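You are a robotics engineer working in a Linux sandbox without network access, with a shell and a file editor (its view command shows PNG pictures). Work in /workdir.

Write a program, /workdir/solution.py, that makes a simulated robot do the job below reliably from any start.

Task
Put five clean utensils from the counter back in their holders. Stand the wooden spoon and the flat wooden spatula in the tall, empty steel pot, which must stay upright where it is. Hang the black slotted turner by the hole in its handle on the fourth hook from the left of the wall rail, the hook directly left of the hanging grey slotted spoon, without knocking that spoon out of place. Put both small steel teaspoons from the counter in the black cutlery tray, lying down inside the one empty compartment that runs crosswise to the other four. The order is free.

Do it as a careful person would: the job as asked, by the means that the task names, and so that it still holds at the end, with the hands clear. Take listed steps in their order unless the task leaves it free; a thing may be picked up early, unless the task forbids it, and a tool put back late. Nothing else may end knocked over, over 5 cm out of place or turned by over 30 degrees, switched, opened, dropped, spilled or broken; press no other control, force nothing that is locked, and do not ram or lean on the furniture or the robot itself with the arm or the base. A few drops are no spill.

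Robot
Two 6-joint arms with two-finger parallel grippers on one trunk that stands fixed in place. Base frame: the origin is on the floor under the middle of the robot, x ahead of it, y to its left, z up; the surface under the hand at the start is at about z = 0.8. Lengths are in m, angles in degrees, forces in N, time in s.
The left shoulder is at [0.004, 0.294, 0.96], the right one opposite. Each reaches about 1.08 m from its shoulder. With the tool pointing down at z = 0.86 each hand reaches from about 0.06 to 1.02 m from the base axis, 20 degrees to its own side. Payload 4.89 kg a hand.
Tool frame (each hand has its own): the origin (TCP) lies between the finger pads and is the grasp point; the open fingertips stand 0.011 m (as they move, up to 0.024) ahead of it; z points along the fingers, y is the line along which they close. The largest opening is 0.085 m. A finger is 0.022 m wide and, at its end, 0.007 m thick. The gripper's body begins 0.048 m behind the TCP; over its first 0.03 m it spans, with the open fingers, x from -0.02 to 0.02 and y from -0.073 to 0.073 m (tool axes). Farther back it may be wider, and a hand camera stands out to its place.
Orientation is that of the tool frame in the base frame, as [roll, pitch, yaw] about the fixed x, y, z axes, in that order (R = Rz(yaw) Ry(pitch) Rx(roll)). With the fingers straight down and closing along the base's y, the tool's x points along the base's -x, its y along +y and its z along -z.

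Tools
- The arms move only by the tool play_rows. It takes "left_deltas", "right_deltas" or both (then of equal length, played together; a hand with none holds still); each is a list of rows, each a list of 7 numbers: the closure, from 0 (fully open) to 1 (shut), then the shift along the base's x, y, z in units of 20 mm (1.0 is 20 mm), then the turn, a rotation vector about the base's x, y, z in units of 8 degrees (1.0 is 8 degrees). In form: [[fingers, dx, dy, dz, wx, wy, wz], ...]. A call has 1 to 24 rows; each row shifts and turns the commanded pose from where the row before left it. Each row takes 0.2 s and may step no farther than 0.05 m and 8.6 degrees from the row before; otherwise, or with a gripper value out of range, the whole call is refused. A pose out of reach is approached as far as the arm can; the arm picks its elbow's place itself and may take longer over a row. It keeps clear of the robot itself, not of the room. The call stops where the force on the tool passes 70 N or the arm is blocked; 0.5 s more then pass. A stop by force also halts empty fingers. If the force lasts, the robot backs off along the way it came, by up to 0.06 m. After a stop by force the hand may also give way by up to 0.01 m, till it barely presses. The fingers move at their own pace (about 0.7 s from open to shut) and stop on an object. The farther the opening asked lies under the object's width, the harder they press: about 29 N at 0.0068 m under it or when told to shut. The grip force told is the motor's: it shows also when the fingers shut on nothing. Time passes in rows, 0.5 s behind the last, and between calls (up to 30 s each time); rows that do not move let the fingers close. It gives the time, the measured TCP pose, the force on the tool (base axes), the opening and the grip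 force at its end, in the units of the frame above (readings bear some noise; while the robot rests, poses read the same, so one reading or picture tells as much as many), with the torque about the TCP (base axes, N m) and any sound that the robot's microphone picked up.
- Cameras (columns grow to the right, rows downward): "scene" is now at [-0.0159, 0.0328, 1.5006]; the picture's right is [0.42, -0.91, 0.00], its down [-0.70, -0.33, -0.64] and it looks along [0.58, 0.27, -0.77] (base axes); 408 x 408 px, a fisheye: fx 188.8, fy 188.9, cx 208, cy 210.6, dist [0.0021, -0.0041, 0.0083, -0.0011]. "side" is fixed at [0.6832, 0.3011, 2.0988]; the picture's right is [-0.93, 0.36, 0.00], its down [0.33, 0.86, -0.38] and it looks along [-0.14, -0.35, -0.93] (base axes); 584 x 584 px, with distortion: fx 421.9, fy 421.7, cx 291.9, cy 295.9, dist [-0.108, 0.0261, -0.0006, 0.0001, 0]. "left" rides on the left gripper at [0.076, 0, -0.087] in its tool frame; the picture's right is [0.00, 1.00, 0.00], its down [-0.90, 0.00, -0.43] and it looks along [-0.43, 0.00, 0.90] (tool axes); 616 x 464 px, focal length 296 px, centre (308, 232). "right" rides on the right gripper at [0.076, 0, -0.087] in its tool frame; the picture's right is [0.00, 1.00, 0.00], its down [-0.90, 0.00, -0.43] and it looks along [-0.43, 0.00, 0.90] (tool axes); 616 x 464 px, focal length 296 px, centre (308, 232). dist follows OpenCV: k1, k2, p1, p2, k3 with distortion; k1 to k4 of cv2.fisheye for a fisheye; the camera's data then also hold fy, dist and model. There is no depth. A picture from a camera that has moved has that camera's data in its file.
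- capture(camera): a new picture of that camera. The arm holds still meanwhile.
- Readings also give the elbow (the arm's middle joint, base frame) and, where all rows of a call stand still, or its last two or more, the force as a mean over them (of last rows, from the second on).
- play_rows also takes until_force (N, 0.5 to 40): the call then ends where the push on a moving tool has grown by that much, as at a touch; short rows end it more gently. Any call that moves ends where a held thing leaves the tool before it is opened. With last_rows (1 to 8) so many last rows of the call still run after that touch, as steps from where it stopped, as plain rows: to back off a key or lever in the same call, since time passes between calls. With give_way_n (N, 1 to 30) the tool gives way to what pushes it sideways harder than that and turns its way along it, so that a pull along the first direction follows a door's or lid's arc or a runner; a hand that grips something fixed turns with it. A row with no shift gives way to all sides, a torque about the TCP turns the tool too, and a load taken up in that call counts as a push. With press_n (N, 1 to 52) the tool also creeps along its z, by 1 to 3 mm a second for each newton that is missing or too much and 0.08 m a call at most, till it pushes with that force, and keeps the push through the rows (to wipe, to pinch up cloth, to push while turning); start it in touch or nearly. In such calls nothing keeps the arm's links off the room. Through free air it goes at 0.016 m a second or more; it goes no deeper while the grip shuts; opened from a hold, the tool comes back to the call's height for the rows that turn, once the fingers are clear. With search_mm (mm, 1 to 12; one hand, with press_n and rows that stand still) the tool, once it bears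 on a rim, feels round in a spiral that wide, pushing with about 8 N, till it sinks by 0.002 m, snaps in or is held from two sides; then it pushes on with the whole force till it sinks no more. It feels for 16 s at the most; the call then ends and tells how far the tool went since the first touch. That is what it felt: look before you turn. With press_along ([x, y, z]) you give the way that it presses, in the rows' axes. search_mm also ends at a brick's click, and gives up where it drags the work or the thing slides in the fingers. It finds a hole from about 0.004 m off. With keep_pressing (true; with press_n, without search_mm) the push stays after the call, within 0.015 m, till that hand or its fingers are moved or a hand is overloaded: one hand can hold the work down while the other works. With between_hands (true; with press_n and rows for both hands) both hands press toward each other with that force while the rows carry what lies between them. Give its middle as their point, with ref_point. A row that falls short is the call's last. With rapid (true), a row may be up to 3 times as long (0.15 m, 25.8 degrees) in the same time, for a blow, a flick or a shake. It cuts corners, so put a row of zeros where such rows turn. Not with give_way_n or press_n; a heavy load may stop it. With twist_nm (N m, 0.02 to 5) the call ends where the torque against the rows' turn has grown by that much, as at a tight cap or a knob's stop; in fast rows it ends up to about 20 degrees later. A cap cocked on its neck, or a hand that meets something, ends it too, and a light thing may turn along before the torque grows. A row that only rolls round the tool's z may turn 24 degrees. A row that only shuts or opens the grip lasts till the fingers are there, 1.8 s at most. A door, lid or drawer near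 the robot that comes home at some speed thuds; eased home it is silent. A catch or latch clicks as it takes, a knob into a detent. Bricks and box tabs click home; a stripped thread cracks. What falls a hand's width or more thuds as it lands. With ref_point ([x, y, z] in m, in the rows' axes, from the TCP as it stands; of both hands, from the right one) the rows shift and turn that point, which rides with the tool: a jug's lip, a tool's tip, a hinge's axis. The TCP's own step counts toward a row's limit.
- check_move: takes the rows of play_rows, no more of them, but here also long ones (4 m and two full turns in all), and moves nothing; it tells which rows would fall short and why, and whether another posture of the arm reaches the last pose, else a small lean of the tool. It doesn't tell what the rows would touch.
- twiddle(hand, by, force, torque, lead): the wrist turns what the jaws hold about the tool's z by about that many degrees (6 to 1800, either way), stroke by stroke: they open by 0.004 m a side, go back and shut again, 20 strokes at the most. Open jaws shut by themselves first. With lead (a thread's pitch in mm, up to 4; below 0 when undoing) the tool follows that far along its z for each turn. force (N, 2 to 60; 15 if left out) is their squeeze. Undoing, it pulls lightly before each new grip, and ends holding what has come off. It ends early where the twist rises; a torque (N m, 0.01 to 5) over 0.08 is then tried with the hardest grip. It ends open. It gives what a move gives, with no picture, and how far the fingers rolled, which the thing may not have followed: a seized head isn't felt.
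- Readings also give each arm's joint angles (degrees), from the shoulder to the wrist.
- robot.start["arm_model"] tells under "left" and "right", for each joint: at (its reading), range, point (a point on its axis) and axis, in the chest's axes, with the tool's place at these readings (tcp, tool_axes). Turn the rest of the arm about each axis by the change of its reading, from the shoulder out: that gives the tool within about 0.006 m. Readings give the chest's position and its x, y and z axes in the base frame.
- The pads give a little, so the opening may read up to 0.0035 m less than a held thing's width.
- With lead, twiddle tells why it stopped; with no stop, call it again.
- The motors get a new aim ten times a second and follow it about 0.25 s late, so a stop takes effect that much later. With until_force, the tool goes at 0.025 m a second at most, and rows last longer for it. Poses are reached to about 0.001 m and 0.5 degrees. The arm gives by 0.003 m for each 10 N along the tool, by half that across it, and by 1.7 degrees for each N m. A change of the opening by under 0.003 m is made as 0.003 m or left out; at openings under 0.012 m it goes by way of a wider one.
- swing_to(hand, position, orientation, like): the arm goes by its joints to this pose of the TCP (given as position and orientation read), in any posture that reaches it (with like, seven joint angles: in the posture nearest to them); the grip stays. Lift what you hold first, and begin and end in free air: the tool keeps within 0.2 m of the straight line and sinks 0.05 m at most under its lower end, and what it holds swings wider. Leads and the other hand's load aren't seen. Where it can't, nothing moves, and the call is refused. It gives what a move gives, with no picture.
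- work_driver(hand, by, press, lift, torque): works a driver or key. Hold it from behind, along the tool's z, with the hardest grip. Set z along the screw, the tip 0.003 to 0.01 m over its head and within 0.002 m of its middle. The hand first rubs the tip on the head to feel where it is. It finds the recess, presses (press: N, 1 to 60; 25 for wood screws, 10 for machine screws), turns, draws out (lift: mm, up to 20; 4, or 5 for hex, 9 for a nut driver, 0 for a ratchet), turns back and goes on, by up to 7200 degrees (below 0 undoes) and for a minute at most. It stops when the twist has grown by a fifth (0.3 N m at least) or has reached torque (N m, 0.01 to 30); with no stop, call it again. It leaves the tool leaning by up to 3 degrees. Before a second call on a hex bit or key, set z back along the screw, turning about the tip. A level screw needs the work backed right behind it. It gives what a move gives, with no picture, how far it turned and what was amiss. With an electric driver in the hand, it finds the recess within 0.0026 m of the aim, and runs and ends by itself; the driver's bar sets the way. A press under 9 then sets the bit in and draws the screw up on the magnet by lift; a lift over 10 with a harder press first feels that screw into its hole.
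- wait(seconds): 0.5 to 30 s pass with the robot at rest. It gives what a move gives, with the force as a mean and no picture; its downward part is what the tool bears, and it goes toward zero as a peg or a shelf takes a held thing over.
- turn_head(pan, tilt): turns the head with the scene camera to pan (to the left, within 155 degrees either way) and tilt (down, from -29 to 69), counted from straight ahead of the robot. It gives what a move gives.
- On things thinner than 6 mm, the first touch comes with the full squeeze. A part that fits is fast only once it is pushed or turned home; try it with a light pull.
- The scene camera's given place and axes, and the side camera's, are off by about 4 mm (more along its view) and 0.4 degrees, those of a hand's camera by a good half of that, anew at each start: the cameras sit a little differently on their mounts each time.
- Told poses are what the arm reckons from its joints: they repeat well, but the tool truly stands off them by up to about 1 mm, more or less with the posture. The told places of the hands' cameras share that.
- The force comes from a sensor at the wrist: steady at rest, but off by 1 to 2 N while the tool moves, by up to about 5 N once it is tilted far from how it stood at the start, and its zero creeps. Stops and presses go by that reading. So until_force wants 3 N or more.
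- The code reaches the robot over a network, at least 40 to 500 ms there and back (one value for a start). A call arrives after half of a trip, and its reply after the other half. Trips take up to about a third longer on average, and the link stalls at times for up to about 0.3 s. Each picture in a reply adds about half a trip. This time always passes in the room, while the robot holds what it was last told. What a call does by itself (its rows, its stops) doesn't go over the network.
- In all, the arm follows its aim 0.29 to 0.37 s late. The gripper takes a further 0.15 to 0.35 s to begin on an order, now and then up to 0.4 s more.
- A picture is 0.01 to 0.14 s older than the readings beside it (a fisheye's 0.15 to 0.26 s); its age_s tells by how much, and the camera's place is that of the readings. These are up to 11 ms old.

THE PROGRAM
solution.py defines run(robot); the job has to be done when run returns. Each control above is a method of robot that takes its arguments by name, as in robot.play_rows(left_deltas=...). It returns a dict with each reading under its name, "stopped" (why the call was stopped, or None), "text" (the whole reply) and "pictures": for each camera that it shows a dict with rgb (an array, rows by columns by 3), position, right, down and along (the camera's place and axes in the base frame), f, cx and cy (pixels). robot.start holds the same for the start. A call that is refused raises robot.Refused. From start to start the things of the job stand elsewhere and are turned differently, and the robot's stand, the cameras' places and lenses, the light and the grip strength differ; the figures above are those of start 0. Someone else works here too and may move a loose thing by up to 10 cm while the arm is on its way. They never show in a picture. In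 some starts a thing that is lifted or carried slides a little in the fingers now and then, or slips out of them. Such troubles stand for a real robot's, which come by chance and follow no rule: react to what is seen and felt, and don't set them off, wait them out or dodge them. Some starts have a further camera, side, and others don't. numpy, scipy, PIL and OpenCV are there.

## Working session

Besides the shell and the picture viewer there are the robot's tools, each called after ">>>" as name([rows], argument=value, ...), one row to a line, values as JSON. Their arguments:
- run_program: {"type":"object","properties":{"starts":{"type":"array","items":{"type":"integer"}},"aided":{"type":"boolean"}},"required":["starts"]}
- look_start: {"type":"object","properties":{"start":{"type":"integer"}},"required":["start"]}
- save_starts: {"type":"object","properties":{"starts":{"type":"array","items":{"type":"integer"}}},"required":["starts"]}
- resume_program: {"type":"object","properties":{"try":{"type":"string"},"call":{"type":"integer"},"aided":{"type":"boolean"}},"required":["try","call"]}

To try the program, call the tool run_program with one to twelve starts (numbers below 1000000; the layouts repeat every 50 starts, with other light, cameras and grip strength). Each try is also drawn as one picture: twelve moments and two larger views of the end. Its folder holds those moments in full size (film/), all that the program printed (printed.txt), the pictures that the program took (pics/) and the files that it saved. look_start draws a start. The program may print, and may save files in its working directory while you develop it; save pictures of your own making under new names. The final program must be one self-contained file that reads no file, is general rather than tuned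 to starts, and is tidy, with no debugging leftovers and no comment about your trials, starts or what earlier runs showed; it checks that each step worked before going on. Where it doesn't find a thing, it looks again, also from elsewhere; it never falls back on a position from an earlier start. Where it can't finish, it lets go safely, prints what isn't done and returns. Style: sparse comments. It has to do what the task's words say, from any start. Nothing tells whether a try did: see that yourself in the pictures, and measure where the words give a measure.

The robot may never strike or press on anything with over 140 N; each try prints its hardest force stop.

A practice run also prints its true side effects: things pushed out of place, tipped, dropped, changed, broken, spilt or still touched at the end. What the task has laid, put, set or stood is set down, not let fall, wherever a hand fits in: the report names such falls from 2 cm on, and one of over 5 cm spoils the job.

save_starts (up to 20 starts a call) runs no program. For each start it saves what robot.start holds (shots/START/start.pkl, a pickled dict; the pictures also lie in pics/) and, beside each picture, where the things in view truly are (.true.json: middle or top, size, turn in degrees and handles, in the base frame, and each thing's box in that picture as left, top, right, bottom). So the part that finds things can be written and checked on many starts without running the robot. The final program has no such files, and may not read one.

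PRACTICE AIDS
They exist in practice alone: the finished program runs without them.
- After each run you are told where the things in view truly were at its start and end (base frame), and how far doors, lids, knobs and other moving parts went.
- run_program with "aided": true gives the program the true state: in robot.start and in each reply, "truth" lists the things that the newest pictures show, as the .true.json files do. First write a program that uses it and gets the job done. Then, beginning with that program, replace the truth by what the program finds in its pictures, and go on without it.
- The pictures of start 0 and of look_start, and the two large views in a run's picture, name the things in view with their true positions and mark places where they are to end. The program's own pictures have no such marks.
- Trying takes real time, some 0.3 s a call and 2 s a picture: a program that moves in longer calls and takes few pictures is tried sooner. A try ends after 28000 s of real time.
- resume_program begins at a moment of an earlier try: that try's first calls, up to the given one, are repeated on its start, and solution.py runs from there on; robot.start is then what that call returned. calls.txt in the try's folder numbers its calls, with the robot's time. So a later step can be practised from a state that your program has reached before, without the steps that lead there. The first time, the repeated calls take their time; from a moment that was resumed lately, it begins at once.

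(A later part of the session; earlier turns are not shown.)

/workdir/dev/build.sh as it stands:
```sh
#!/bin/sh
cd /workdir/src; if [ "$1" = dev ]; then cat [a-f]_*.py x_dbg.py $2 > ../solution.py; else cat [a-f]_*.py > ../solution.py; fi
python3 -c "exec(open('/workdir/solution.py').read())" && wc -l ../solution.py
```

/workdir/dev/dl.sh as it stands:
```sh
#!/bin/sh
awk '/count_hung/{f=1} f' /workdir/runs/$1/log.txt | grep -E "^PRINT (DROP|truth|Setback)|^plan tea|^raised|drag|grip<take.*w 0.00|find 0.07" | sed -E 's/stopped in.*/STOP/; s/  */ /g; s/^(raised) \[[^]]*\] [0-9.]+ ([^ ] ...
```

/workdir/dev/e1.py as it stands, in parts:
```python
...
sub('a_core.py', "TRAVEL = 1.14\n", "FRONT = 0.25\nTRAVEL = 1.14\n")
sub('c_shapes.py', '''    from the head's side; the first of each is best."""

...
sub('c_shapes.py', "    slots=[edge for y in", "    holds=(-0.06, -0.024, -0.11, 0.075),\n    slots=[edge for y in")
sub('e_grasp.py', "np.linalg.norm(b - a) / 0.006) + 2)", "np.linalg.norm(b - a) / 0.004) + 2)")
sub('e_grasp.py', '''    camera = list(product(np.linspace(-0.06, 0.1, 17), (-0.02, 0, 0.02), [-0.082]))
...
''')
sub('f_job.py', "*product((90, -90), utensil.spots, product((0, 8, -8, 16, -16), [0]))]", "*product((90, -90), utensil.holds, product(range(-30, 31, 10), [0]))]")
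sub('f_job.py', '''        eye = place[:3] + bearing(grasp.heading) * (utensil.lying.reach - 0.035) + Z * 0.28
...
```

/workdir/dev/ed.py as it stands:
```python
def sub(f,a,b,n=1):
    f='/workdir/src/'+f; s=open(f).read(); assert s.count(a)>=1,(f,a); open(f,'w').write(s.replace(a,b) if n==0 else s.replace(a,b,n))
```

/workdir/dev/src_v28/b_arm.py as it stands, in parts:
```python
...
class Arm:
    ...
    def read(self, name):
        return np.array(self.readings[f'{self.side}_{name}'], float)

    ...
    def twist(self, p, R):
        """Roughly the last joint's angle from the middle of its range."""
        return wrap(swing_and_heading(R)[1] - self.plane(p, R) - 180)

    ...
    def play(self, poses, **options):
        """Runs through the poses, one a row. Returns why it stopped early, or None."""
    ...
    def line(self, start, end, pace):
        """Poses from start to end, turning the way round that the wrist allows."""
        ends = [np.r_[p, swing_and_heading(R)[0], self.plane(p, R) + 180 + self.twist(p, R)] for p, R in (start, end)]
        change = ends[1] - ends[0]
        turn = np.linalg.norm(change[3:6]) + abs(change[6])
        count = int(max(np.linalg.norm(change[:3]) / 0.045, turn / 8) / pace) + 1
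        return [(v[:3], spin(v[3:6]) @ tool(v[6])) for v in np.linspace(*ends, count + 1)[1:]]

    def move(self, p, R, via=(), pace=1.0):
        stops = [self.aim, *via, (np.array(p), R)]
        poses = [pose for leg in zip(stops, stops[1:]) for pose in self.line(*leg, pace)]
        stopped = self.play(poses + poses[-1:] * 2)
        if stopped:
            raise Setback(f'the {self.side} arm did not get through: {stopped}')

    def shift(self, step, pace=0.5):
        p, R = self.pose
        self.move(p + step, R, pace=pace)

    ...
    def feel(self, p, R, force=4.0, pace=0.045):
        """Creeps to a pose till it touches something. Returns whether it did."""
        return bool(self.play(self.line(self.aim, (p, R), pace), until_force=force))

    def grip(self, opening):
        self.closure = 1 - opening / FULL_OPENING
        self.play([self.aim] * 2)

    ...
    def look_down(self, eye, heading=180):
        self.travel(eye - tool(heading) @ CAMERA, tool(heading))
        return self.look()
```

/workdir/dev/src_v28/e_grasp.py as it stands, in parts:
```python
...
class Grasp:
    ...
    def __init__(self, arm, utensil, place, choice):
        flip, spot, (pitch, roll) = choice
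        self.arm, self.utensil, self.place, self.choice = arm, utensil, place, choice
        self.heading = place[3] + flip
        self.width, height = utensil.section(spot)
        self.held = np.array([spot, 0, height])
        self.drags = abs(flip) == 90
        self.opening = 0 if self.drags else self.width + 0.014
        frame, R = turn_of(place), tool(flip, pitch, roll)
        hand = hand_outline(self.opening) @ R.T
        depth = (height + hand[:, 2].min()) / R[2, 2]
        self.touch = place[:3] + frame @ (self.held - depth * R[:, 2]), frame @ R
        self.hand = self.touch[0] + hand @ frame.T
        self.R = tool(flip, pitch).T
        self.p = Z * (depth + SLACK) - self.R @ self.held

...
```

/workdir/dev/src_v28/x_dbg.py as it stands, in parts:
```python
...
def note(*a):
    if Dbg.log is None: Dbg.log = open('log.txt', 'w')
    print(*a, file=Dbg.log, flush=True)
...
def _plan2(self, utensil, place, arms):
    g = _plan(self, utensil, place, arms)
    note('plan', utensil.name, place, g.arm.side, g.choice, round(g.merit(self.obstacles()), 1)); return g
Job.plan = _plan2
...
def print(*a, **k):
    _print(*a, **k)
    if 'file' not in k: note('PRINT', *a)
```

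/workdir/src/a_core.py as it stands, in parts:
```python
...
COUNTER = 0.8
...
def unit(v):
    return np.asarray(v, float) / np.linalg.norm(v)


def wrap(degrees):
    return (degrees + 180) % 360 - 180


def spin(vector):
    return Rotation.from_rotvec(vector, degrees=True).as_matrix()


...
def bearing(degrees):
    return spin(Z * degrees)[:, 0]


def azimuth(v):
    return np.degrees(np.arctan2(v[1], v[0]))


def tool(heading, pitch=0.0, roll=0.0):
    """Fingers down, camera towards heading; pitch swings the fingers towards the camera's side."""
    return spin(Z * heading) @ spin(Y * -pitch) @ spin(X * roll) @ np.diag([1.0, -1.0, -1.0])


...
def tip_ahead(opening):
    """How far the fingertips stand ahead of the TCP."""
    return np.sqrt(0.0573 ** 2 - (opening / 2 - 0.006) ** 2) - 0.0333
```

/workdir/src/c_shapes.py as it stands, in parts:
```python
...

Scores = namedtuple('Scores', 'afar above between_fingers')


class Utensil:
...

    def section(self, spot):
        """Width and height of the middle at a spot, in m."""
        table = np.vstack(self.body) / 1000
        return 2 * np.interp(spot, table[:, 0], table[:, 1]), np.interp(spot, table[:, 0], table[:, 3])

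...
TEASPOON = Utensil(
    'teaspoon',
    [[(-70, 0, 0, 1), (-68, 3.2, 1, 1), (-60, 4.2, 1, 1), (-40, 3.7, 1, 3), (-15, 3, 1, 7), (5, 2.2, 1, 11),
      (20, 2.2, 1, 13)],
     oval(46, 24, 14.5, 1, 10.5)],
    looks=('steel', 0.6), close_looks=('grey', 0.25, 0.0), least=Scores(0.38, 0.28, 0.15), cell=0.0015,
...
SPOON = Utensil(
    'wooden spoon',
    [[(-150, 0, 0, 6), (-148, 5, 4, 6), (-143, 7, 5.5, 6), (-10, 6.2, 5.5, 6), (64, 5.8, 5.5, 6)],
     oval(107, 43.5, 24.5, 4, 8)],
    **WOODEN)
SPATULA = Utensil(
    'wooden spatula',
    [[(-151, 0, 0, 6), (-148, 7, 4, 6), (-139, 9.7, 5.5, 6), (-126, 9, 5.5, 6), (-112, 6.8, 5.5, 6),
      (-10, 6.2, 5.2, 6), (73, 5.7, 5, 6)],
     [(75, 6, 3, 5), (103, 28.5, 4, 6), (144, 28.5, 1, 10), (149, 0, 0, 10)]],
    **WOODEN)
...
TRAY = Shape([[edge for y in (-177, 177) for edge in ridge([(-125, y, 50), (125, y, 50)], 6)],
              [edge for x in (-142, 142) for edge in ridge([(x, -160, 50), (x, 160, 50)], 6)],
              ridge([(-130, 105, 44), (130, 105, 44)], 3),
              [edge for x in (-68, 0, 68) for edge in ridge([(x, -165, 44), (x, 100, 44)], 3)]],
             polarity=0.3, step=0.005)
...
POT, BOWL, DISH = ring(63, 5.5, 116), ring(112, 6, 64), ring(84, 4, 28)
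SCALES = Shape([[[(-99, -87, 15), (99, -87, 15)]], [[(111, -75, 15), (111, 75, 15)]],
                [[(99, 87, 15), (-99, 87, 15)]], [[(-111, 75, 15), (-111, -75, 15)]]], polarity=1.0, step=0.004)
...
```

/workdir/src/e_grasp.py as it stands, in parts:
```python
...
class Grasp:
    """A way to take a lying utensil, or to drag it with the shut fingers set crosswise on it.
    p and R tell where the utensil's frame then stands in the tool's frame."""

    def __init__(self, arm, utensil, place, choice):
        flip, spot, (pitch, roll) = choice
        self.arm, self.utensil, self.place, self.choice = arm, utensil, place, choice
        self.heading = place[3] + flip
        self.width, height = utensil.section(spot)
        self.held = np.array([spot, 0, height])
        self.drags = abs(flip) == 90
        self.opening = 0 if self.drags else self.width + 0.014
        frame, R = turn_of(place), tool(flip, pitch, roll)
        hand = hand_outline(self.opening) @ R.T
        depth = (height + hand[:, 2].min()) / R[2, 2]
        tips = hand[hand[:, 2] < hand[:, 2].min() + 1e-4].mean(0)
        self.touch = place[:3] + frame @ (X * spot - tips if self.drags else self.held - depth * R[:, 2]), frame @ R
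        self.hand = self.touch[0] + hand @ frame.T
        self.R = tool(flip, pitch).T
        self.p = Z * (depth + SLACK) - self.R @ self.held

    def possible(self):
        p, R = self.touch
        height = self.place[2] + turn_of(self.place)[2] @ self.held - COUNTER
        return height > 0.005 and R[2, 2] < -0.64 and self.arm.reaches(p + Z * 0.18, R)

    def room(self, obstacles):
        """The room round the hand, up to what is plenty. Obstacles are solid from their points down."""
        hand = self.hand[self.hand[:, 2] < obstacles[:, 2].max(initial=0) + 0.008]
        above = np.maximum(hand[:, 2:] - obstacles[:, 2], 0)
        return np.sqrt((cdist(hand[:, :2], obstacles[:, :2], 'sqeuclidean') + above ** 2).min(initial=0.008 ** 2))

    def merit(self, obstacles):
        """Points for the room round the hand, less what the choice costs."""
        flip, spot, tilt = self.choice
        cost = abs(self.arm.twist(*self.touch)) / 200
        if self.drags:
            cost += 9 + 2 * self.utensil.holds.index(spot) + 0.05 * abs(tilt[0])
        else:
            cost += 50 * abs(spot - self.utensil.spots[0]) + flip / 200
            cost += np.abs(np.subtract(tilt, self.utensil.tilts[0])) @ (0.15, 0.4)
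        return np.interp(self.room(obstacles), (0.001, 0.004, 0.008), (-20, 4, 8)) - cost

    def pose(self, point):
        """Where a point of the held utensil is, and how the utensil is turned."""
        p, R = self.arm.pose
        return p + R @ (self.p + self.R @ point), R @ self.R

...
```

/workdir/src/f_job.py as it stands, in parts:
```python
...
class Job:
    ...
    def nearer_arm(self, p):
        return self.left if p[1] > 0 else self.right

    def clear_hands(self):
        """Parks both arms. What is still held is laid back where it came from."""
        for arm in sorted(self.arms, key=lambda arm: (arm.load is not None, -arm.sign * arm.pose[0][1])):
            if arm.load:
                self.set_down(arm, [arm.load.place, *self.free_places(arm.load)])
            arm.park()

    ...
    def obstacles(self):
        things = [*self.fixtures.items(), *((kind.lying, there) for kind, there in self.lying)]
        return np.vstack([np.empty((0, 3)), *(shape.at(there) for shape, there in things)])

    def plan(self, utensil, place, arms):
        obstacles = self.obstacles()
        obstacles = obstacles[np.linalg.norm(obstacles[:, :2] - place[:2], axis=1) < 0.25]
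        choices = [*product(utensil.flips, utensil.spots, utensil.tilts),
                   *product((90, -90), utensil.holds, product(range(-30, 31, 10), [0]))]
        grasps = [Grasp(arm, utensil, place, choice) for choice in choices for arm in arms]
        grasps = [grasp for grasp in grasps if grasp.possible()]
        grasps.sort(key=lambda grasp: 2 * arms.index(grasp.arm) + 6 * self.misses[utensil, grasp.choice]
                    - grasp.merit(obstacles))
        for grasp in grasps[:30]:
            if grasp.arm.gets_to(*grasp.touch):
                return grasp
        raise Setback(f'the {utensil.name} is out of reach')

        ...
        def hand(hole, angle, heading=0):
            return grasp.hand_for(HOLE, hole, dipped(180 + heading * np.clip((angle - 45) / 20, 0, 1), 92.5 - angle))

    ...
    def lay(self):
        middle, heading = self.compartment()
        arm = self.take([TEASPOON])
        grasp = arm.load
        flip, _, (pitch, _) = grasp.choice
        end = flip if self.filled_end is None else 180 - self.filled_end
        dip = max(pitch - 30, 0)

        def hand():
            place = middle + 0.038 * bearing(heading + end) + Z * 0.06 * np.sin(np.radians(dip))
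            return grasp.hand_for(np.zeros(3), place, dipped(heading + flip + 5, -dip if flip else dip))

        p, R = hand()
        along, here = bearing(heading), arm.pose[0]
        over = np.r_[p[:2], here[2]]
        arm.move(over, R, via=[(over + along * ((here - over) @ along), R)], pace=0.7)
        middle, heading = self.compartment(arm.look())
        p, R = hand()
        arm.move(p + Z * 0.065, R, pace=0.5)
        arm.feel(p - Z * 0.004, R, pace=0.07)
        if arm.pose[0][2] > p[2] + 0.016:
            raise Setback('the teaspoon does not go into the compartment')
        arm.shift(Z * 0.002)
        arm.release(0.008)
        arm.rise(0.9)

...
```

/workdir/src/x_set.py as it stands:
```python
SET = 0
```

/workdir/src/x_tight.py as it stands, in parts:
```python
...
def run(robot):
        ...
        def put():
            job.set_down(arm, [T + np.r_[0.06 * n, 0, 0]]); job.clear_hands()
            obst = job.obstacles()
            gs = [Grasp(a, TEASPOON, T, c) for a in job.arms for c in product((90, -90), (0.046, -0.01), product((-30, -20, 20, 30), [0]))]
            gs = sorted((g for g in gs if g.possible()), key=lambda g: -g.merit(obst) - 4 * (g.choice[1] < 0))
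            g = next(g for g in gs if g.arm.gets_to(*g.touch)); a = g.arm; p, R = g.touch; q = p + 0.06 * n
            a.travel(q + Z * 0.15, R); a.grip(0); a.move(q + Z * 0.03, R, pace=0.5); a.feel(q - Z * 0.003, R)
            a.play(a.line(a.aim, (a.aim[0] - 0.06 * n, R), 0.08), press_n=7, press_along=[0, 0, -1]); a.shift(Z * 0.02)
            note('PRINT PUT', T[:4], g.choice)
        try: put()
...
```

```bash
cd /workdir; grep -E "^PRINT|^plan tea|drag<|<drag|<put" runs/032_start44/log.txt | sed -E 's/stopped in.*/STOP/; s/  */ /g' | grep -v "shift\|move<put\|grip<put" | cut -c1-150
```

```text
PRINT Setback: the turner is not where it was
PRINT at [ 0.5514 0.0802 0.8 180.5584]
plan teaspoon [ 0.5514 0.0802 0.8 180.5584 0. ] left (0, -0.01, (0, 0)) 7.9
plan teaspoon [ 0.5519 0.0791 0.8 180.5584 0. ] left (0, -0.01, (0, 0)) 7.9
PRINT RESULT 0
332 r feel<put [0.5465 0.1138 0.8317] err [ 0.8 -0.3 8.7] F [-0.4 0.2 -0.4] w 0.0 j7 -46.6 STOP
PRINT PUT [ 0.6018 0.1675 0.8 -190. ] (90, 0.046, (-30, 0))
PRINT at [ 0.5983 0.1569 0.8 165.8649]
plan teaspoon [ 0.5983 0.1569 0.8 165.8649 0. ] left (-90, 0.046, (30, 0)) -2.9
plan teaspoon [ 0.5963 0.1572 0.8 166.7329 0. ] left (-90, 0.046, (30, 0)) -2.9
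418 l feel<drag [0.5511 0.1655 0.8483] err [0.1 0. 0.3] F [0. 1.4 1.4] w 0.0 j7 -75.5 
421 l feel<drag [0.5515 0.1653 0.8305] err [ 0.5 -0.2 7.5] F [0.5 1.3 2.3] w 0.0 j7 -75.8 STOP
426 l drag<take [0.5281 0.1229 0.8305] err [0.3 1.6 0. ] F [0.8 3.9 6.4] w 0.0 j7 -70.5 
427 l move<drag [0.5277 0.1237 0.8483] err [-0.4 0.8 -2.2] F [0.1 1.2 1.2] w 0.0 j7 -70.6 
PRINT Setback: room had to be made first at the teaspoon
PRINT at [ 0.5726 0.114 0.8 166.3498]
plan teaspoon [ 0.5726 0.114 0.8 166.3498 0. ] left (0, -0.01, (0, 0)) 6.1
plan teaspoon [ 0.5752 0.114 0.8 167.3654 0. ] left (0, -0.01, (0, -6)) 5.6
PRINT Setback: the teaspoon slipped out
PRINT at [ 0.6719 0.0704 0.8 188.6592]
plan teaspoon [ 0.6719 0.0704 0.8 188.6592 0. ] left (0, -0.01, (0, 0)) 7.9
plan teaspoon [ 0.673 0.0699 0.8 189.2051 0. ] left (0, -0.01, (0, 0)) 7.9
PRINT RESULT 2
657 r feel<put [ 0.6538 -0.1612 0.8364] err [-0.5 -0.6 13.4] F [0.1 1.5 1.8] w 0.0 j7 9.6 STOP
PRINT PUT [ 0.5965 -0.1506 0.8 90. ] (90, -0.01, (20, 0))
PRINT at [ 0.6572 -0.1492 0.8 90.9562]
plan teaspoon [ 0.6572 -0.1492 0.8 90.9562 0. ] right (90, 0.046, (0, 0)) -1.1
plan teaspoon [ 0.6549 -0.1472 0.8 90.5672 0. ] right (0, -0.01, (0, -12)) -0.4
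PRINT RESULT 0
818 r feel<put [0.5051 0.1583 0.8365] err [ 0.3 0.7 13.5] F [-0.2 -0.3 0.4] w 0.0 j7 -8.8 STOP
PRINT PUT [ 0.5496 0.1954 0.8 -40. ] (-90, -0.01, (-20, 0))
PRINT at [ 0.5193 0.1535 0.8 344.1688]
plan teaspoon [ 0.5193 0.1535 0.8 344.1688 0. ] left (180, -0.01, (0, 0)) 7.1
plan teaspoon [ 0.5173 0.1524 0.8 344.7139 0. ] left (180, -0.01, (0, 0)) 7.1
PRINT RESULT 0
975 l feel<put [0.528 0.0257 0.8371] err [-0.5 0.1 14.1] F [-0.1 1.8 1.8] w 0.0 j7 -54.5 STOP
PRINT PUT [ 0.5185 -0.0366 0.8 180. ] (-90, -0.01, (20, 0))
PRINT at [ 0.5167 0.0197 0.8 184.8316]
plan teaspoon [ 0.5167 0.0197 0.8 184.8316 0. ] left (0, -0.01, (0, 0)) 7.8
plan teaspoon [ 0.5217 0.0212 0.8 181.552 0. ] left (0, -0.01, (0, 0)) 7.9
PRINT RESULT 0
1124 r feel<put [ 0.6546 -0.0905 0.8366] err [ 0.3 0.1 13.6] F [0.1 2.3 1.7] w 0.0 j7 14.8 STOP
PRINT PUT [ 0.5965 -0.1006 0.8 -90. ] (-90, -0.01, (20, 0))
PRINT at [ 0.6554 -0.1034 0.8 268.0808]
plan teaspoon [ 0.6554 -0.1034 0.8 268.0808 0. ] right (0, -0.01, (0, 0)) 7.3
plan teaspoon [ 0.6557 -0.1039 0.8 267.6875 0. ] right (0, -0.019, (0, 0)) 7.2
PRINT RESULT 0
```

```bash
cd /workdir; cat > src/x_drag.py <<'E'

def true_spoon(job, arm, near):
    arm.look_down(np.r_[near[:2] - (0.05, 0), 1.08])
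    ts = [t for t in arm.readings['truth'] if t['name'] == 'teaspoon']
    t = min(ts, key=lambda t: np.linalg.norm(np.array(t['centre'][:2]) - near[:2]))
    return np.array([*t['centre'][:2], COUNTER, t['yaw'], 0]), t['tilt'], t['foot_top_z']
def run(robot):
    job = Job(robot); job.clear_hands()
    place = np.array([0.55, 0.08, 0.8, 180, 0]); arm = job.left
    trials = [(spot, pitch, aim) for spot, pitch, aim in TRIALS for _ in (0, 1)]
    place, *_ = true_spoon(job, arm, place)
    for k, (spot, pitch, aim) in enumerate(trials):
        side = bearing(place[3] + 90); side = side if side[1] > 0 else -side
        d = -side if place[1] > 0.07 else side      # pulling way; the wall is at -d
        R = spin(np.cross(Z, d) * pitch) @ tool(azimuth(-side))
        tip = np.r_[place[:2], COUNTER] + spot * bearing(place[3]) + aim / 1000 * d
        p = tip - tip_ahead(0) * R[:, 2] + Z * 0.011 * np.sin(np.radians(pitch))
        arm.move(p + Z * 0.1, R); arm.grip(0); arm.move(p + Z * 0.025, R, pace=0.5)
        arm.feel(p - Z * 0.003, R)
        h = arm.pose[0][2] - p[2]
        way = unit(d + X * np.clip((0.52 - place[0]) / 0.04, -0.5, 0.5))
        arm.play(arm.line(arm.aim, (arm.aim[0] + 0.04 * way, R), 0.08), press_n=7, press_along=[0, 0, -1])
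        h2 = arm.pose[0][2] - p[2]
        arm.shift(Z * 0.05)
        new, tilt, z = true_spoon(job, arm, place)
        at = lambda pl: pl[:3] + spot * bearing(pl[3])
        print(f'spot {spot} pitch {pitch} aim {aim}: h {h*1000:.1f} {h2*1000:.1f} moved {(at(new) - at(place)) @ way * 1000:.0f} turn {wrap(new[3] - place[3]):.0f} tilt {tilt} {z[1]} {new[:2]}')
        place = new
TRIALS = [(0.046, 0, 6), (0.046, 15, -5), (0.046, 15, 0), (0.046, 15, 6), (0.046, 30, -5), (0.046, 30, 0), (0.046, 30, 5),
          (-0.01, 0, 6), (-0.01, 15, 0), (-0.01, 30, 0), (-0.01, 30, -15), (-0.035, 0, 0)]
E
dev/build.sh dev x_drag.py
```

```text
1202 ../solution.py
```

>>> run_program(starts=[44], aided=true)

```text
start 44: the program ran to its end; ended at 626 s after 215 calls; force stops 0; side effects: none; picture: runs/033_start44/film.png
truly, at the start (base frame, m): wooden spoon middle [0.37, 0.12, 0.808], turned -90.0 degrees; oil pot top [0.616, 0.244, 0.804], turned -130.0 degrees; wooden spatula middle [0.29, 0.12, 0.806], turned -90.0 degrees; turner middle [0.59, -0.01, 0.81], turned -180.0 degrees; fourth utensil rail hook top [0.937, -0.057, 1.405], turned -90.0 degrees; teaspoon middle [0.55, 0.08, 0.807], turned -180.0 degrees; cutlery tray top [0.44, -0.092, 0.804], turned 0.0 degrees; teaspoon middle [0.68, -0.18, 0.807], turned -90.0 degrees; slotted spoon middle [0.938, -0.15, 1.247], turned 173.0 degrees
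truly, at the end (base frame, m): wooden spoon middle [0.37, 0.12, 0.808], turned -90.0 degrees; oil pot top [0.616, 0.244, 0.804], turned -130.0 degrees; wooden spatula middle [0.29, 0.12, 0.806], turned -90.0 degrees; turner middle [0.591, -0.011, 0.81], turned -178.0 degrees; fourth utensil rail hook top [0.937, -0.057, 1.405], turned -90.0 degrees; teaspoon middle [0.516, 0.079, 0.807], turned -174.0 degrees; cutlery tray top [0.44, -0.092, 0.804], turned 0.0 degrees; teaspoon middle [0.68, -0.18, 0.807], turned -90.0 degrees; slotted spoon middle [0.938, -0.15, 1.247], turned 173.0 degrees; steel pot for used oil middle [0.616, 0.244, 0.858], turned -130.0 degrees; soup spoon middle [0.529, -0.233, 0.813], turned 84.0 degrees; spoon middle [0.462, -0.233, 0.813], turned 84.0 degrees; top right unit drawer middle [0.561, -0.09, 0.681], slid to 0.0 (shut 0.0, open 0.595); cutlery tray middle [0.44, -0.23, 0.825], turned 0.0 degrees; egg middle [0.847, -0.034, 0.824], turned 140.0 degrees; fork middle [0.419, -0.263, 0.815], turned 89.0 degrees
truly, parts that move: right burner knob turns from 0 (shut) to 170 (open) degrees: -0 at the start, -0 to -0 on the way, -0 at the end; middle burner knob turns from 0 (shut) to 170 (open) degrees: -0 at the start, -0 to -0 on the way, -0 at the end; top right unit drawer slides from 0 (shut) to 595 (open) mm: 0 at the start, 0 to 0 on the way, 0 at the end; second right unit drawer slides from 0 (shut) to 595 (open) mm: 0 at the start, 0 to 0 on the way, 0 at the end
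spot 0.046 pitch 0 aim 6: h 6.6 6.2 moved 37 turn -2 tilt 13 0.818 [0.535 0.044]
spot 0.046 pitch 0 aim 6: h 8.0 6.6 moved 40 turn 1 tilt 18 0.819 [0.524 0.083]
spot 0.046 pitch 15 aim -5: h 5.4 5.3 moved 39 turn 0 tilt 5 0.815 [0.52  0.044]
spot 0.046 pitch 15 aim -5: h 5.1 5.2 moved 38 turn 1 tilt 5 0.815 [0.522 0.083]
spot 0.046 pitch 15 aim 0: h 5.9 5.2 moved 41 turn 0 tilt 11 0.817 [0.52  0.042]
spot 0.046 pitch 15 aim 0: h 5.8 5.0 moved 40 turn 0 tilt 0 0.814 [0.52  0.082]
spot 0.046 pitch 15 aim 6: h 3.7 0.3 moved -3 turn 0 tilt 18 0.819 [0.52  0.085]
spot 0.046 pitch 15 aim 6: h 4.5 0.2 moved -2 turn 0 tilt 18 0.819 [0.52  0.087]
spot 0.046 pitch 30 aim -5: h 5.6 2.9 moved 36 turn 3 tilt 13 0.818 [0.52  0.053]
spot 0.046 pitch 30 aim -5: h 4.6 2.8 moved 37 turn 0 tilt 18 0.819 [0.518 0.09 ]
spot 0.046 pitch 30 aim 0: h 3.5 3.1 moved 41 turn 0 tilt 13 0.818 [0.522 0.049]
spot 0.046 pitch 30 aim 0: h 3.4 3.2 moved 42 turn 0 tilt 18 0.819 [0.518 0.091]
spot 0.046 pitch 30 aim 5: h 2.5 0.3 moved -1 turn -3 tilt 13 0.818 [0.519 0.09 ]
spot 0.046 pitch 30 aim 5: h 3.8 0.3 moved 2 turn 1 tilt 13 0.818 [0.518 0.089]
spot -0.01 pitch 0 aim 6: h 11.0 10.5 moved 38 turn 3 tilt 13 0.818 [0.521 0.051]
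spot -0.01 pitch 0 aim 6: h 11.2 10.4 moved 36 turn -2 tilt 18 0.819 [0.518 0.087]
spot -0.01 pitch 15 aim 0: h 8.4 0.4 moved 4 turn 0 tilt 13 0.818 [0.518 0.083]
spot -0.01 pitch 15 aim 0: h 8.0 0.5 moved 0 turn 0 tilt 13 0.818 [0.518 0.083]
spot -0.01 pitch 30 aim 0: h 5.7 0.2 moved 0 turn 0 tilt 13 0.818 [0.518 0.083]
spot -0.01 pitch 30 aim 0: h 5.9 0.3 moved -1 turn 0 tilt 13 0.818 [0.518 0.084]
spot -0.01 pitch 30 aim -15: h 0.2 0.2 moved 40 turn -21 tilt 13 0.818 [0.515 0.047]
spot -0.01 pitch 30 aim -15: h 0.3 0.2 moved 40 turn 20 tilt 18 0.819 [0.524 0.083]
spot -0.035 pitch 0 aim 0: h 6.1 5.6 moved 40 turn 5 tilt 0 0.814 [0.52 0.04]
spot -0.035 pitch 0 aim 0: h 6.4 5.5 moved 39 turn 0 tilt 5 0.815 [0.516 0.079]
```

```bash
cd /workdir/dev; cp src_v28/c_shapes.py ../src/c_shapes.py; cat > e2.py <<'E'
from ed import sub
sub('c_shapes.py', '''Scores = namedtuple('Scores', 'afar above between_fingers')
''', '''Scores = namedtuple('Scores', 'afar above between_fingers')
Choice = namedtuple('Choice', 'flip spot tilt aside')
''')
sub('c_shapes.py', '''    def section(self, spot):
''', '''    def choices(self):
        """All ways to grip it, and to drag it. Tilted fingertips get a hold on the head only."""
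        head = self.body[-1][:, 0].mean() / 1000
        ways = [*product(self.flips, self.spots, self.tilts, [0]),
                *product((90, -90), (*self.spots, head), [(0, 0)], (0, 0.006, -0.006)),
                *product((90, -90), [head], product((15, -15, 30, -30), [0]), [0])]
        return [Choice(*way) for way in ways]

    def section(self, spot):
''')
sub('e_grasp.py', "        flip, spot, (pitch, roll) = choice\n", "        flip, spot, (pitch, roll), aside = choice\n")
sub('e_grasp.py', "np.array([spot, 0, height])", "np.array([spot, aside, height])")
sub('e_grasp.py', '''        tips = hand[hand[:, 2] < hand[:, 2].min() + 1e-4].mean(0)
        self.touch = place[:3] + frame @ (X * spot - tips if self.drags else self.held - depth * R[:, 2]), frame @ R
''', '''        self.touch = place[:3] + frame @ (self.held - depth * R[:, 2]), frame @ R
''')
sub('e_grasp.py', '''        flip, spot, tilt = self.choice
        cost = abs(self.arm.twist(*self.touch)) / 200
        if self.drags:
            cost += 9 + 2 * self.utensil.holds.index(spot) + 0.05 * abs(tilt[0])
        else:
            cost += 50 * abs(spot - self.utensil.spots[0]) + flip / 200
            cost += np.abs(np.subtract(tilt, self.utensil.tilts[0])) @ (0.15, 0.4)
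''', '''        flip, spot, tilt, aside = self.choice
        cost = 50 * abs(spot - self.utensil.spots[0]) + abs(self.arm.twist(*self.touch)) / 200
        if self.drags:
            cost += 9 + 0.05 * abs(tilt[0]) + 100 * abs(aside)
        else:
            cost += np.abs(np.subtract(tilt, self.utensil.tilts[0])) @ (0.15, 0.4) + flip / 200
''')
sub('f_job.py', '''        choices = [*product(utensil.flips, utensil.spots, utensil.tilts),
                   *product((90, -90), utensil.holds, product(range(-30, 31, 10), [0]))]
        grasps = [Grasp(arm, utensil, place, choice) for choice in choices for arm in arms]
''', '''        grasps = [Grasp(arm, utensil, place, choice) for choice in utensil.choices() for arm in arms]
''')
sub('f_job.py', '''        flip, _, (pitch, _) = grasp.choice
        end = flip if self.filled_end is None else 180 - self.filled_end
        dip = max(pitch - 30, 0)
''', '''        flip, dip = grasp.choice.flip, max(grasp.choice.tilt[0] - 30, 0)
        end = flip if self.filled_end is None else 180 - self.filled_end
''')
sub('x_dbg.py', "g.arm.side, g.choice,", "g.arm.side, *g.choice, 'room', round(1000 * g.room(self.obstacles()), 1),")
sub('x_tight.py', '''for c in product((90, -90), (0.046, -0.01), product((-30, -20, 20, 30), [0]))]
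            gs = sorted((g for g in gs if g.possible()), key=lambda g: -g.merit(obst) - 4 * (g.choice[1] < 0))''',
'''for c in TEASPOON.choices() if abs(c.flip) == 90]
            gs = sorted((g for g in gs if g.possible()), key=lambda g: -g.merit(obst))''')
sub('x_tight.py', "note('PRINT PUT', T[:4], g.choice)", "note('PRINT PUT', T[:4], *g.choice, g.room(obst))")
E
python3 e2.py; ./build.sh dev "x_tight.py x_set.py"
cat > plan_sim.py <<'E'
import glob,time
src=''.join(open(f).read() for f in sorted(glob.glob('/workdir/src/[a-f]_*.py'))); exec(src)
class R:
    Refused=Exception
    start={f'{s}_{k}':v for s in('left','right') for k,v in dict(position=[.36,0,1.4],orientation=[180,0,180],gripper_width=.085).items()}
    def check_move(s,**k): return {'text':''}
job=Job(R()); P=lambda x,y,a=0: np.array([x,y,COUNTER,a,0.])
job.fixtures={TRAY:P(.44,-.23),POT:P(.616,.244),BOWL:P(.865,.185),DISH:P(.83,-.03),SCALES:P(.82,-.25)}
job.lying=[(SPOON,P(.37,.12,-90)),(SPATULA,P(.29,.12,-90))]
rng=np.random.default_rng(0); res=Counter(); t=time.time()
def gap(o):
    a=np.linalg.norm(o[:,:2]-(.616,.244),axis=1).min()-.060
    d=np.abs(o[:,:2]-(.44,-.23))-(.141,.176); b=(np.linalg.norm(np.maximum(d,0),axis=1)+np.minimum(d.max(1),0)).min()
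    c=np.linalg.norm(o[:,:2]-(.865,.185),axis=1).min()-.09; e=np.linalg.norm(o[:,:2]-(.83,-.03),axis=1).min()-.07
    d=np.abs(o[:,:2]-(.82,-.25))-(.111,.087); f=(np.linalg.norm(np.maximum(d,0),axis=1)+np.minimum(d.max(1),0)).min()
    return min(a,b,c,e,f)
n=0
while n<150:
    pl=P(rng.uniform(.42,.75),rng.uniform(-.3,.3),rng.uniform(0,360)); o=TEASPOON.lying.at(pl)
    if not 0<gap(o)<0.008 or o[:,0].min()<.41: continue
    n+=1; hist=[]; p0=pl.copy()
    for k in range(4):
        g=job.plan(TEASPOON,pl,sorted(job.arms,key=lambda a:a is not job.nearer_arm(pl))); r=g.room(job.obstacles())
        hist.append(('D' if g.drags else 'G')+('!' if r<0.002 else ''))
        if r<0.002: print(np.round(pl,3),g.choice,round(r*1000,1),round(gap(TEASPOON.lying.at(pl))*1000))
        if not g.drags: break
        f=lambda way: sum(job.room(TEASPOON,pl+np.r_[s,0,0])+4*g.room(job.obstacles()-s) for s in np.linspace(0,way,6))
        way=max((0.05*bearing(g.heading+t) for t in range(0,360,15)),key=f); pl=pl+np.r_[way,0,0]
        if min(g.room(job.obstacles()-s) for s in np.linspace(0,way,12))<0.001 or gap(TEASPOON.lying.at(pl))<0: hist[-1]+='x'
    res[' '.join(hist)]+=1
print(res,time.time()-t)
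E
timeout 550 python3 plan_sim.py
```

```text
1209 ../solution.py
[6.7200e-01 2.7700e-01 8.0000e-01 3.0428e+02 0.0000e+00] Choice(flip=0, spot=-0.01, tilt=(0, 0), aside=0) 0.6 2
[ 5.95000e-01 -2.15000e-01  8.00000e-01  2.74493e+02  0.00000e+00] Choice(flip=180, spot=-0.01, tilt=(15, 0), aside=0) 1.8 3
[6.79000e-01 2.59000e-01 8.00000e-01 2.88911e+02 0.00000e+00] Choice(flip=0, spot=-0.01, tilt=(0, 0), aside=0) 0.1 1
[ 7.43000e-01 -4.40000e-02  8.00000e-01  2.94617e+02  0.00000e+00] Choice(flip=0, spot=-0.01, tilt=(0, 0), aside=0) 0.6 2
[ 0.747  0.236  0.8   29.183  0.   ] Choice(flip=0, spot=-0.01, tilt=(0, 0), aside=0) 0.8 2
[7.03000e-01 2.21000e-01 8.00000e-01 2.22887e+02 0.00000e+00] Choice(flip=0, spot=-0.01, tilt=(0, 0), aside=0) 0.5 2
[7.32000e-01 2.05000e-01 8.00000e-01 3.03201e+02 0.00000e+00] Choice(flip=0, spot=-0.01, tilt=(0, 0), aside=0) 1.2 3
Counter({'G': 110, 'D G': 32, 'G!': 7, 'D D G': 1}) 120.01989841461182
```

```bash
cd /workdir/dev; cat > ps2.py <<'E'
exec(open('plan_sim.py').read().split('n=0\n')[0])
np.set_printoptions(precision=3,suppress=True)
for pl in [P(.595,-.215,274.5),P(.672,.277,304),P(.679,.259,289),P(.743,-.044,294.6),P(.747,.236,29),P(.703,.221,223),P(.732,.205,303)]:
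    print(pl); ob=job.obstacles(); out=[]
    ch=TEASPOON.choices()
    for c in ch:
        for a in job.arms:
            g=Grasp(a,TEASPOON,pl,c); out.append((round(g.merit(ob),1),round(g.room(ob)*1000,1),g.possible(),a.side,tuple(c)))
    out.sort(key=lambda o:-o[0])
    print('  any ',out[:2]); print('  poss',[o for o in out if o[2]][:2])
E
python3 ps2.py
```

```text
[  0.595  -0.215   0.8   274.5     0.   ]
  any  [(np.float64(-16.7), np.float64(1.8), np.False_, 'left', (180, -0.01, (15, 0), 0)), (np.float64(-16.9), np.float64(1.8), np.True_, 'right', (180, -0.01, (15, 0), 0))]
  poss [(np.float64(-16.9), np.float64(1.8), np.True_, 'right', (180, -0.01, (15, 0), 0)), (np.float64(-18.0), np.float64(2.0), np.True_, 'right', (180, -0.01, (15, -6), 0))]
[  0.672   0.277   0.8   304.      0.   ]
  any  [(np.float64(-6.4), np.float64(7.5), np.False_, 'right', (0, -0.05, (45, -12), 0)), (np.float64(-6.5), np.float64(7.5), np.False_, 'left', (0, -0.05, (45, -12), 0))]
  poss [(np.float64(-20.6), np.float64(0.1), np.True_, 'left', (0, -0.01, (0, 0), 0)), (np.float64(-21.1), np.float64(0.5), np.True_, 'left', (0, -0.019, (0, 0), 0))]
[  0.679   0.259   0.8   289.      0.   ]
  any  [(np.float64(-8.5), np.float64(5.3), np.False_, 'right', (0, -0.05, (45, -12), 0)), (np.float64(-8.7), np.float64(5.3), np.False_, 'left', (0, -0.05, (45, -12), 0))]
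  poss [(np.float64(-20.6), np.float64(0.5), np.True_, 'left', (0, -0.01, (0, 0), 0)), (np.float64(-21.0), np.float64(0.9), np.True_, 'left', (0, -0.019, (0, 0), 0))]
[  0.743  -0.044   0.8   294.6     0.   ]
  any  [(np.float64(1.1), np.float64(8.0), np.False_, 'right', (0, -0.05, (30, 0), 0)), (np.float64(1.0), np.float64(5.6), np.False_, 'right', (0, -0.05, (15, 0), 0))]
  poss [(np.float64(-20.5), np.float64(0.4), np.True_, 'right', (0, -0.01, (0, 0), 0)), (np.float64(-20.7), np.float64(0.4), np.True_, 'left', (0, -0.01, (0, 0), 0))]
[ 0.747  0.236  0.8   29.     0.   ]
  any  [(np.float64(-20.6), np.float64(1.0), np.True_, 'left', (0, -0.01, (0, 0), 0)), (np.float64(-20.8), np.float64(1.0), np.False_, 'right', (0, -0.01, (0, 0), 0))]
  poss [(np.float64(-20.6), np.float64(1.0), np.True_, 'left', (0, -0.01, (0, 0), 0)), (np.float64(-21.1), np.float64(0.8), np.True_, 'left', (180, -0.01, (0, 0), 0))]
[  0.703   0.221   0.8   223.      0.   ]
  any  [(np.float64(-6.3), np.float64(4.9), np.False_, 'left', (-90, -0.05, (0, 0), 0)), (np.float64(-6.5), np.float64(4.9), np.False_, 'right', (-90, -0.05, (0, 0), 0))]
  poss [(np.float64(-20.2), np.float64(0.6), np.True_, 'left', (0, -0.01, (0, 0), 0)), (np.float64(-20.7), np.float64(0.8), np.True_, 'left', (0, -0.019, (0, 0), 0))]
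[  0.732   0.205   0.8   303.      0.   ]
  any  [(np.float64(-19.7), np.float64(1.1), np.False_, 'right', (0, -0.01, (0, 0), 0)), (np.float64(-20.0), np.float64(1.1), np.True_, 'left', (0, -0.01, (0, 0), 0))]
  poss [(np.float64(-20.0), np.float64(1.1), np.True_, 'left', (0, -0.01, (0, 0), 0)), (np.float64(-21.1), np.float64(0.2), np.True_, 'left', (0, -0.019, (0, 0), 0))]
```

```bash
cd /workdir/dev; cat > e3.py <<'E'
from ed import sub
sub('c_shapes.py', "'flip spot tilt aside')", "'drags flip spot tilt aside')")
sub('c_shapes.py', '''        ways = [*product(self.flips, self.spots, self.tilts, [0]),
                *product((90, -90), (*self.spots, head), [(0, 0)], (0, 0.006, -0.006)),
                *product((90, -90), [head], product((15, -15, 30, -30), [0]), [0])]
''', '''        ways = [*product([False], self.flips, self.spots, self.tilts, [0]),
                *product([True], (90, -90), (*self.spots, head), [(0, 0)], (0, 0.006, -0.006)),
                *product([True], range(-150, 181, 30), [head], product(range(-30, 31, 15), [0]), [0])]
''')
sub('e_grasp.py', "        flip, spot, (pitch, roll), aside = choice\n", "        self.drags, flip, spot, (pitch, roll), aside = choice\n")
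sub('e_grasp.py', "        self.drags = abs(flip) == 90\n", "")
sub('e_grasp.py', "self.hand = self.touch[0] + hand @ frame.T\n", "self.hand = self.touch[0] + hand @ frame.T + Z * 0.005 * self.drags\n")
sub('e_grasp.py', "        flip, spot, tilt, aside = self.choice\n", "        drags, flip, spot, tilt, aside = self.choice\n")
sub('e_grasp.py', '''        if self.drags:
            cost += 9 + 0.05 * abs(tilt[0]) + 100 * abs(aside)
''', '''        if drags:
            cost += 9 + 0.05 * abs(tilt[0]) + 100 * abs(aside) + (abs(flip) != 90)
''')
sub('e_grasp.py', "to drag it with the shut fingers set crosswise on it.", "to drag it with the shut fingers set on it.")
sub('x_tight.py', "if abs(c.flip) == 90]", "if c.drags]")
E
python3 e3.py; ./build.sh dev "x_tight.py x_set.py"; timeout 550 python3 plan_sim.py
```

```text
1208 ../solution.py
[ 7.43000e-01 -4.40000e-02  8.00000e-01  2.94617e+02  0.00000e+00] Choice(drags=False, flip=0, spot=-0.01, tilt=(0, 0), aside=0) 0.6 2
[ 0.747  0.236  0.8   29.183  0.   ] Choice(drags=False, flip=0, spot=-0.01, tilt=(0, 0), aside=0) 0.8 2
[7.03000e-01 2.21000e-01 8.00000e-01 2.22887e+02 0.00000e+00] Choice(drags=False, flip=0, spot=-0.01, tilt=(0, 0), aside=0) 0.5 2
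[7.32000e-01 2.05000e-01 8.00000e-01 3.03201e+02 0.00000e+00] Choice(drags=False, flip=0, spot=-0.01, tilt=(0, 0), aside=0) 1.2 3
Counter({'G': 110, 'D G': 35, 'G!': 4, 'D D G': 1}) 128.38598203659058
```

>>> run_program(starts=[44], aided=true)

```text
start 44: the program ran to its end; ended at 1655 s after 568 calls; force stops 0; side effects: none; picture: runs/034_start44/film.png
truly, at the start (base frame, m): wooden spoon middle [0.37, 0.12, 0.808], turned -90.0 degrees; oil pot top [0.616, 0.244, 0.804], turned -130.0 degrees; wooden spatula middle [0.29, 0.12, 0.806], turned -90.0 degrees; turner middle [0.59, -0.01, 0.81], turned -180.0 degrees; fourth utensil rail hook top [0.937, -0.057, 1.405], turned -90.0 degrees; teaspoon middle [0.55, 0.08, 0.807], turned -180.0 degrees; cutlery tray top [0.44, -0.092, 0.804], turned 0.0 degrees; teaspoon middle [0.68, -0.18, 0.807], turned -90.0 degrees; slotted spoon middle [0.938, -0.15, 1.247], turned 173.0 degrees
truly, at the end (base frame, m): wooden spoon middle [0.37, 0.12, 0.808], turned -90.0 degrees; oil pot top [0.616, 0.244, 0.804], turned -130.0 degrees; wooden spatula middle [0.29, 0.12, 0.806], turned -90.0 degrees; turner middle [0.939, -0.057, 1.246], turned -8.0 degrees; fourth utensil rail hook top [0.937, -0.057, 1.405], turned -90.0 degrees; teaspoon middle [0.599, -0.102, 0.807], turned -95.0 degrees; cutlery tray top [0.44, -0.092, 0.804], turned 0.0 degrees; teaspoon middle [0.524, -0.044, 0.807], turned 165.0 degrees; slotted spoon middle [0.938, -0.15, 1.247], turned 173.0 degrees; right burner knob middle [0.561, 0.557, 0.858], turned to -0.0 degrees (shut 0.0, open 170.0); middle burner knob middle [0.567, 0.72, 0.858], turned to -0.0 degrees (shut 0.0, open 170.0); fried drumstick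 middle [0.615, 0.788, 0.936], turned -90.0 degrees; pan support middle [0.682, 0.511, 0.912], turned -94.0 degrees; sponge middle [0.538, -0.445, 0.816]; fried thigh middle [0.665, 0.739, 0.938], turned -90.0 degrees; mesh colander middle [0.659, 0.798, 0.945], turned -90.0 degrees
truly, parts that move: right burner knob turns from 0 (shut) to 170 (open) degrees: -0 at the start, -0 to -0 on the way, -0 at the end; middle burner knob turns from 0 (shut) to 170 (open) degrees: -0 at the start, -0 to -0 on the way, -0 at the end; top right unit drawer slides from 0 (shut) to 595 (open) mm: 0 at the start, 0 to 0 on the way, 0 at the end; socket switch turns from -7 (shut) to 7 (open) degrees: -7 at the start, -7 to -7 on the way, -7 at the end; second socket switch turns from -7 (shut) to 7 (open) degrees: 7 at the start, 7 to 7 on the way, 7 at the end; kitchen scale tare button slides from 0 (shut) to 2 (open) mm: -0 at the start, -0 to -0 on the way, -0 at the end
RESULT 0
Setback: room had to be made first at the teaspoon
RESULT 1
RESULT 0
RESULT 0
Setback: no teaspoon is in sight
Setback: no teaspoon is in sight
Setback: room had to be made first at the teaspoon
Setback: the teaspoon slipped out
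RESULT 4
Setback: no teaspoon is in sight
Setback: no teaspoon is in sight
Setback: no teaspoon is in sight
Setback: no teaspoon is in sight
Setback: no teaspoon is in sight
Setback: no teaspoon is in sight
Setback: no teaspoon is in sight
Setback: no teaspoon is in sight
RESULT FAIL
```

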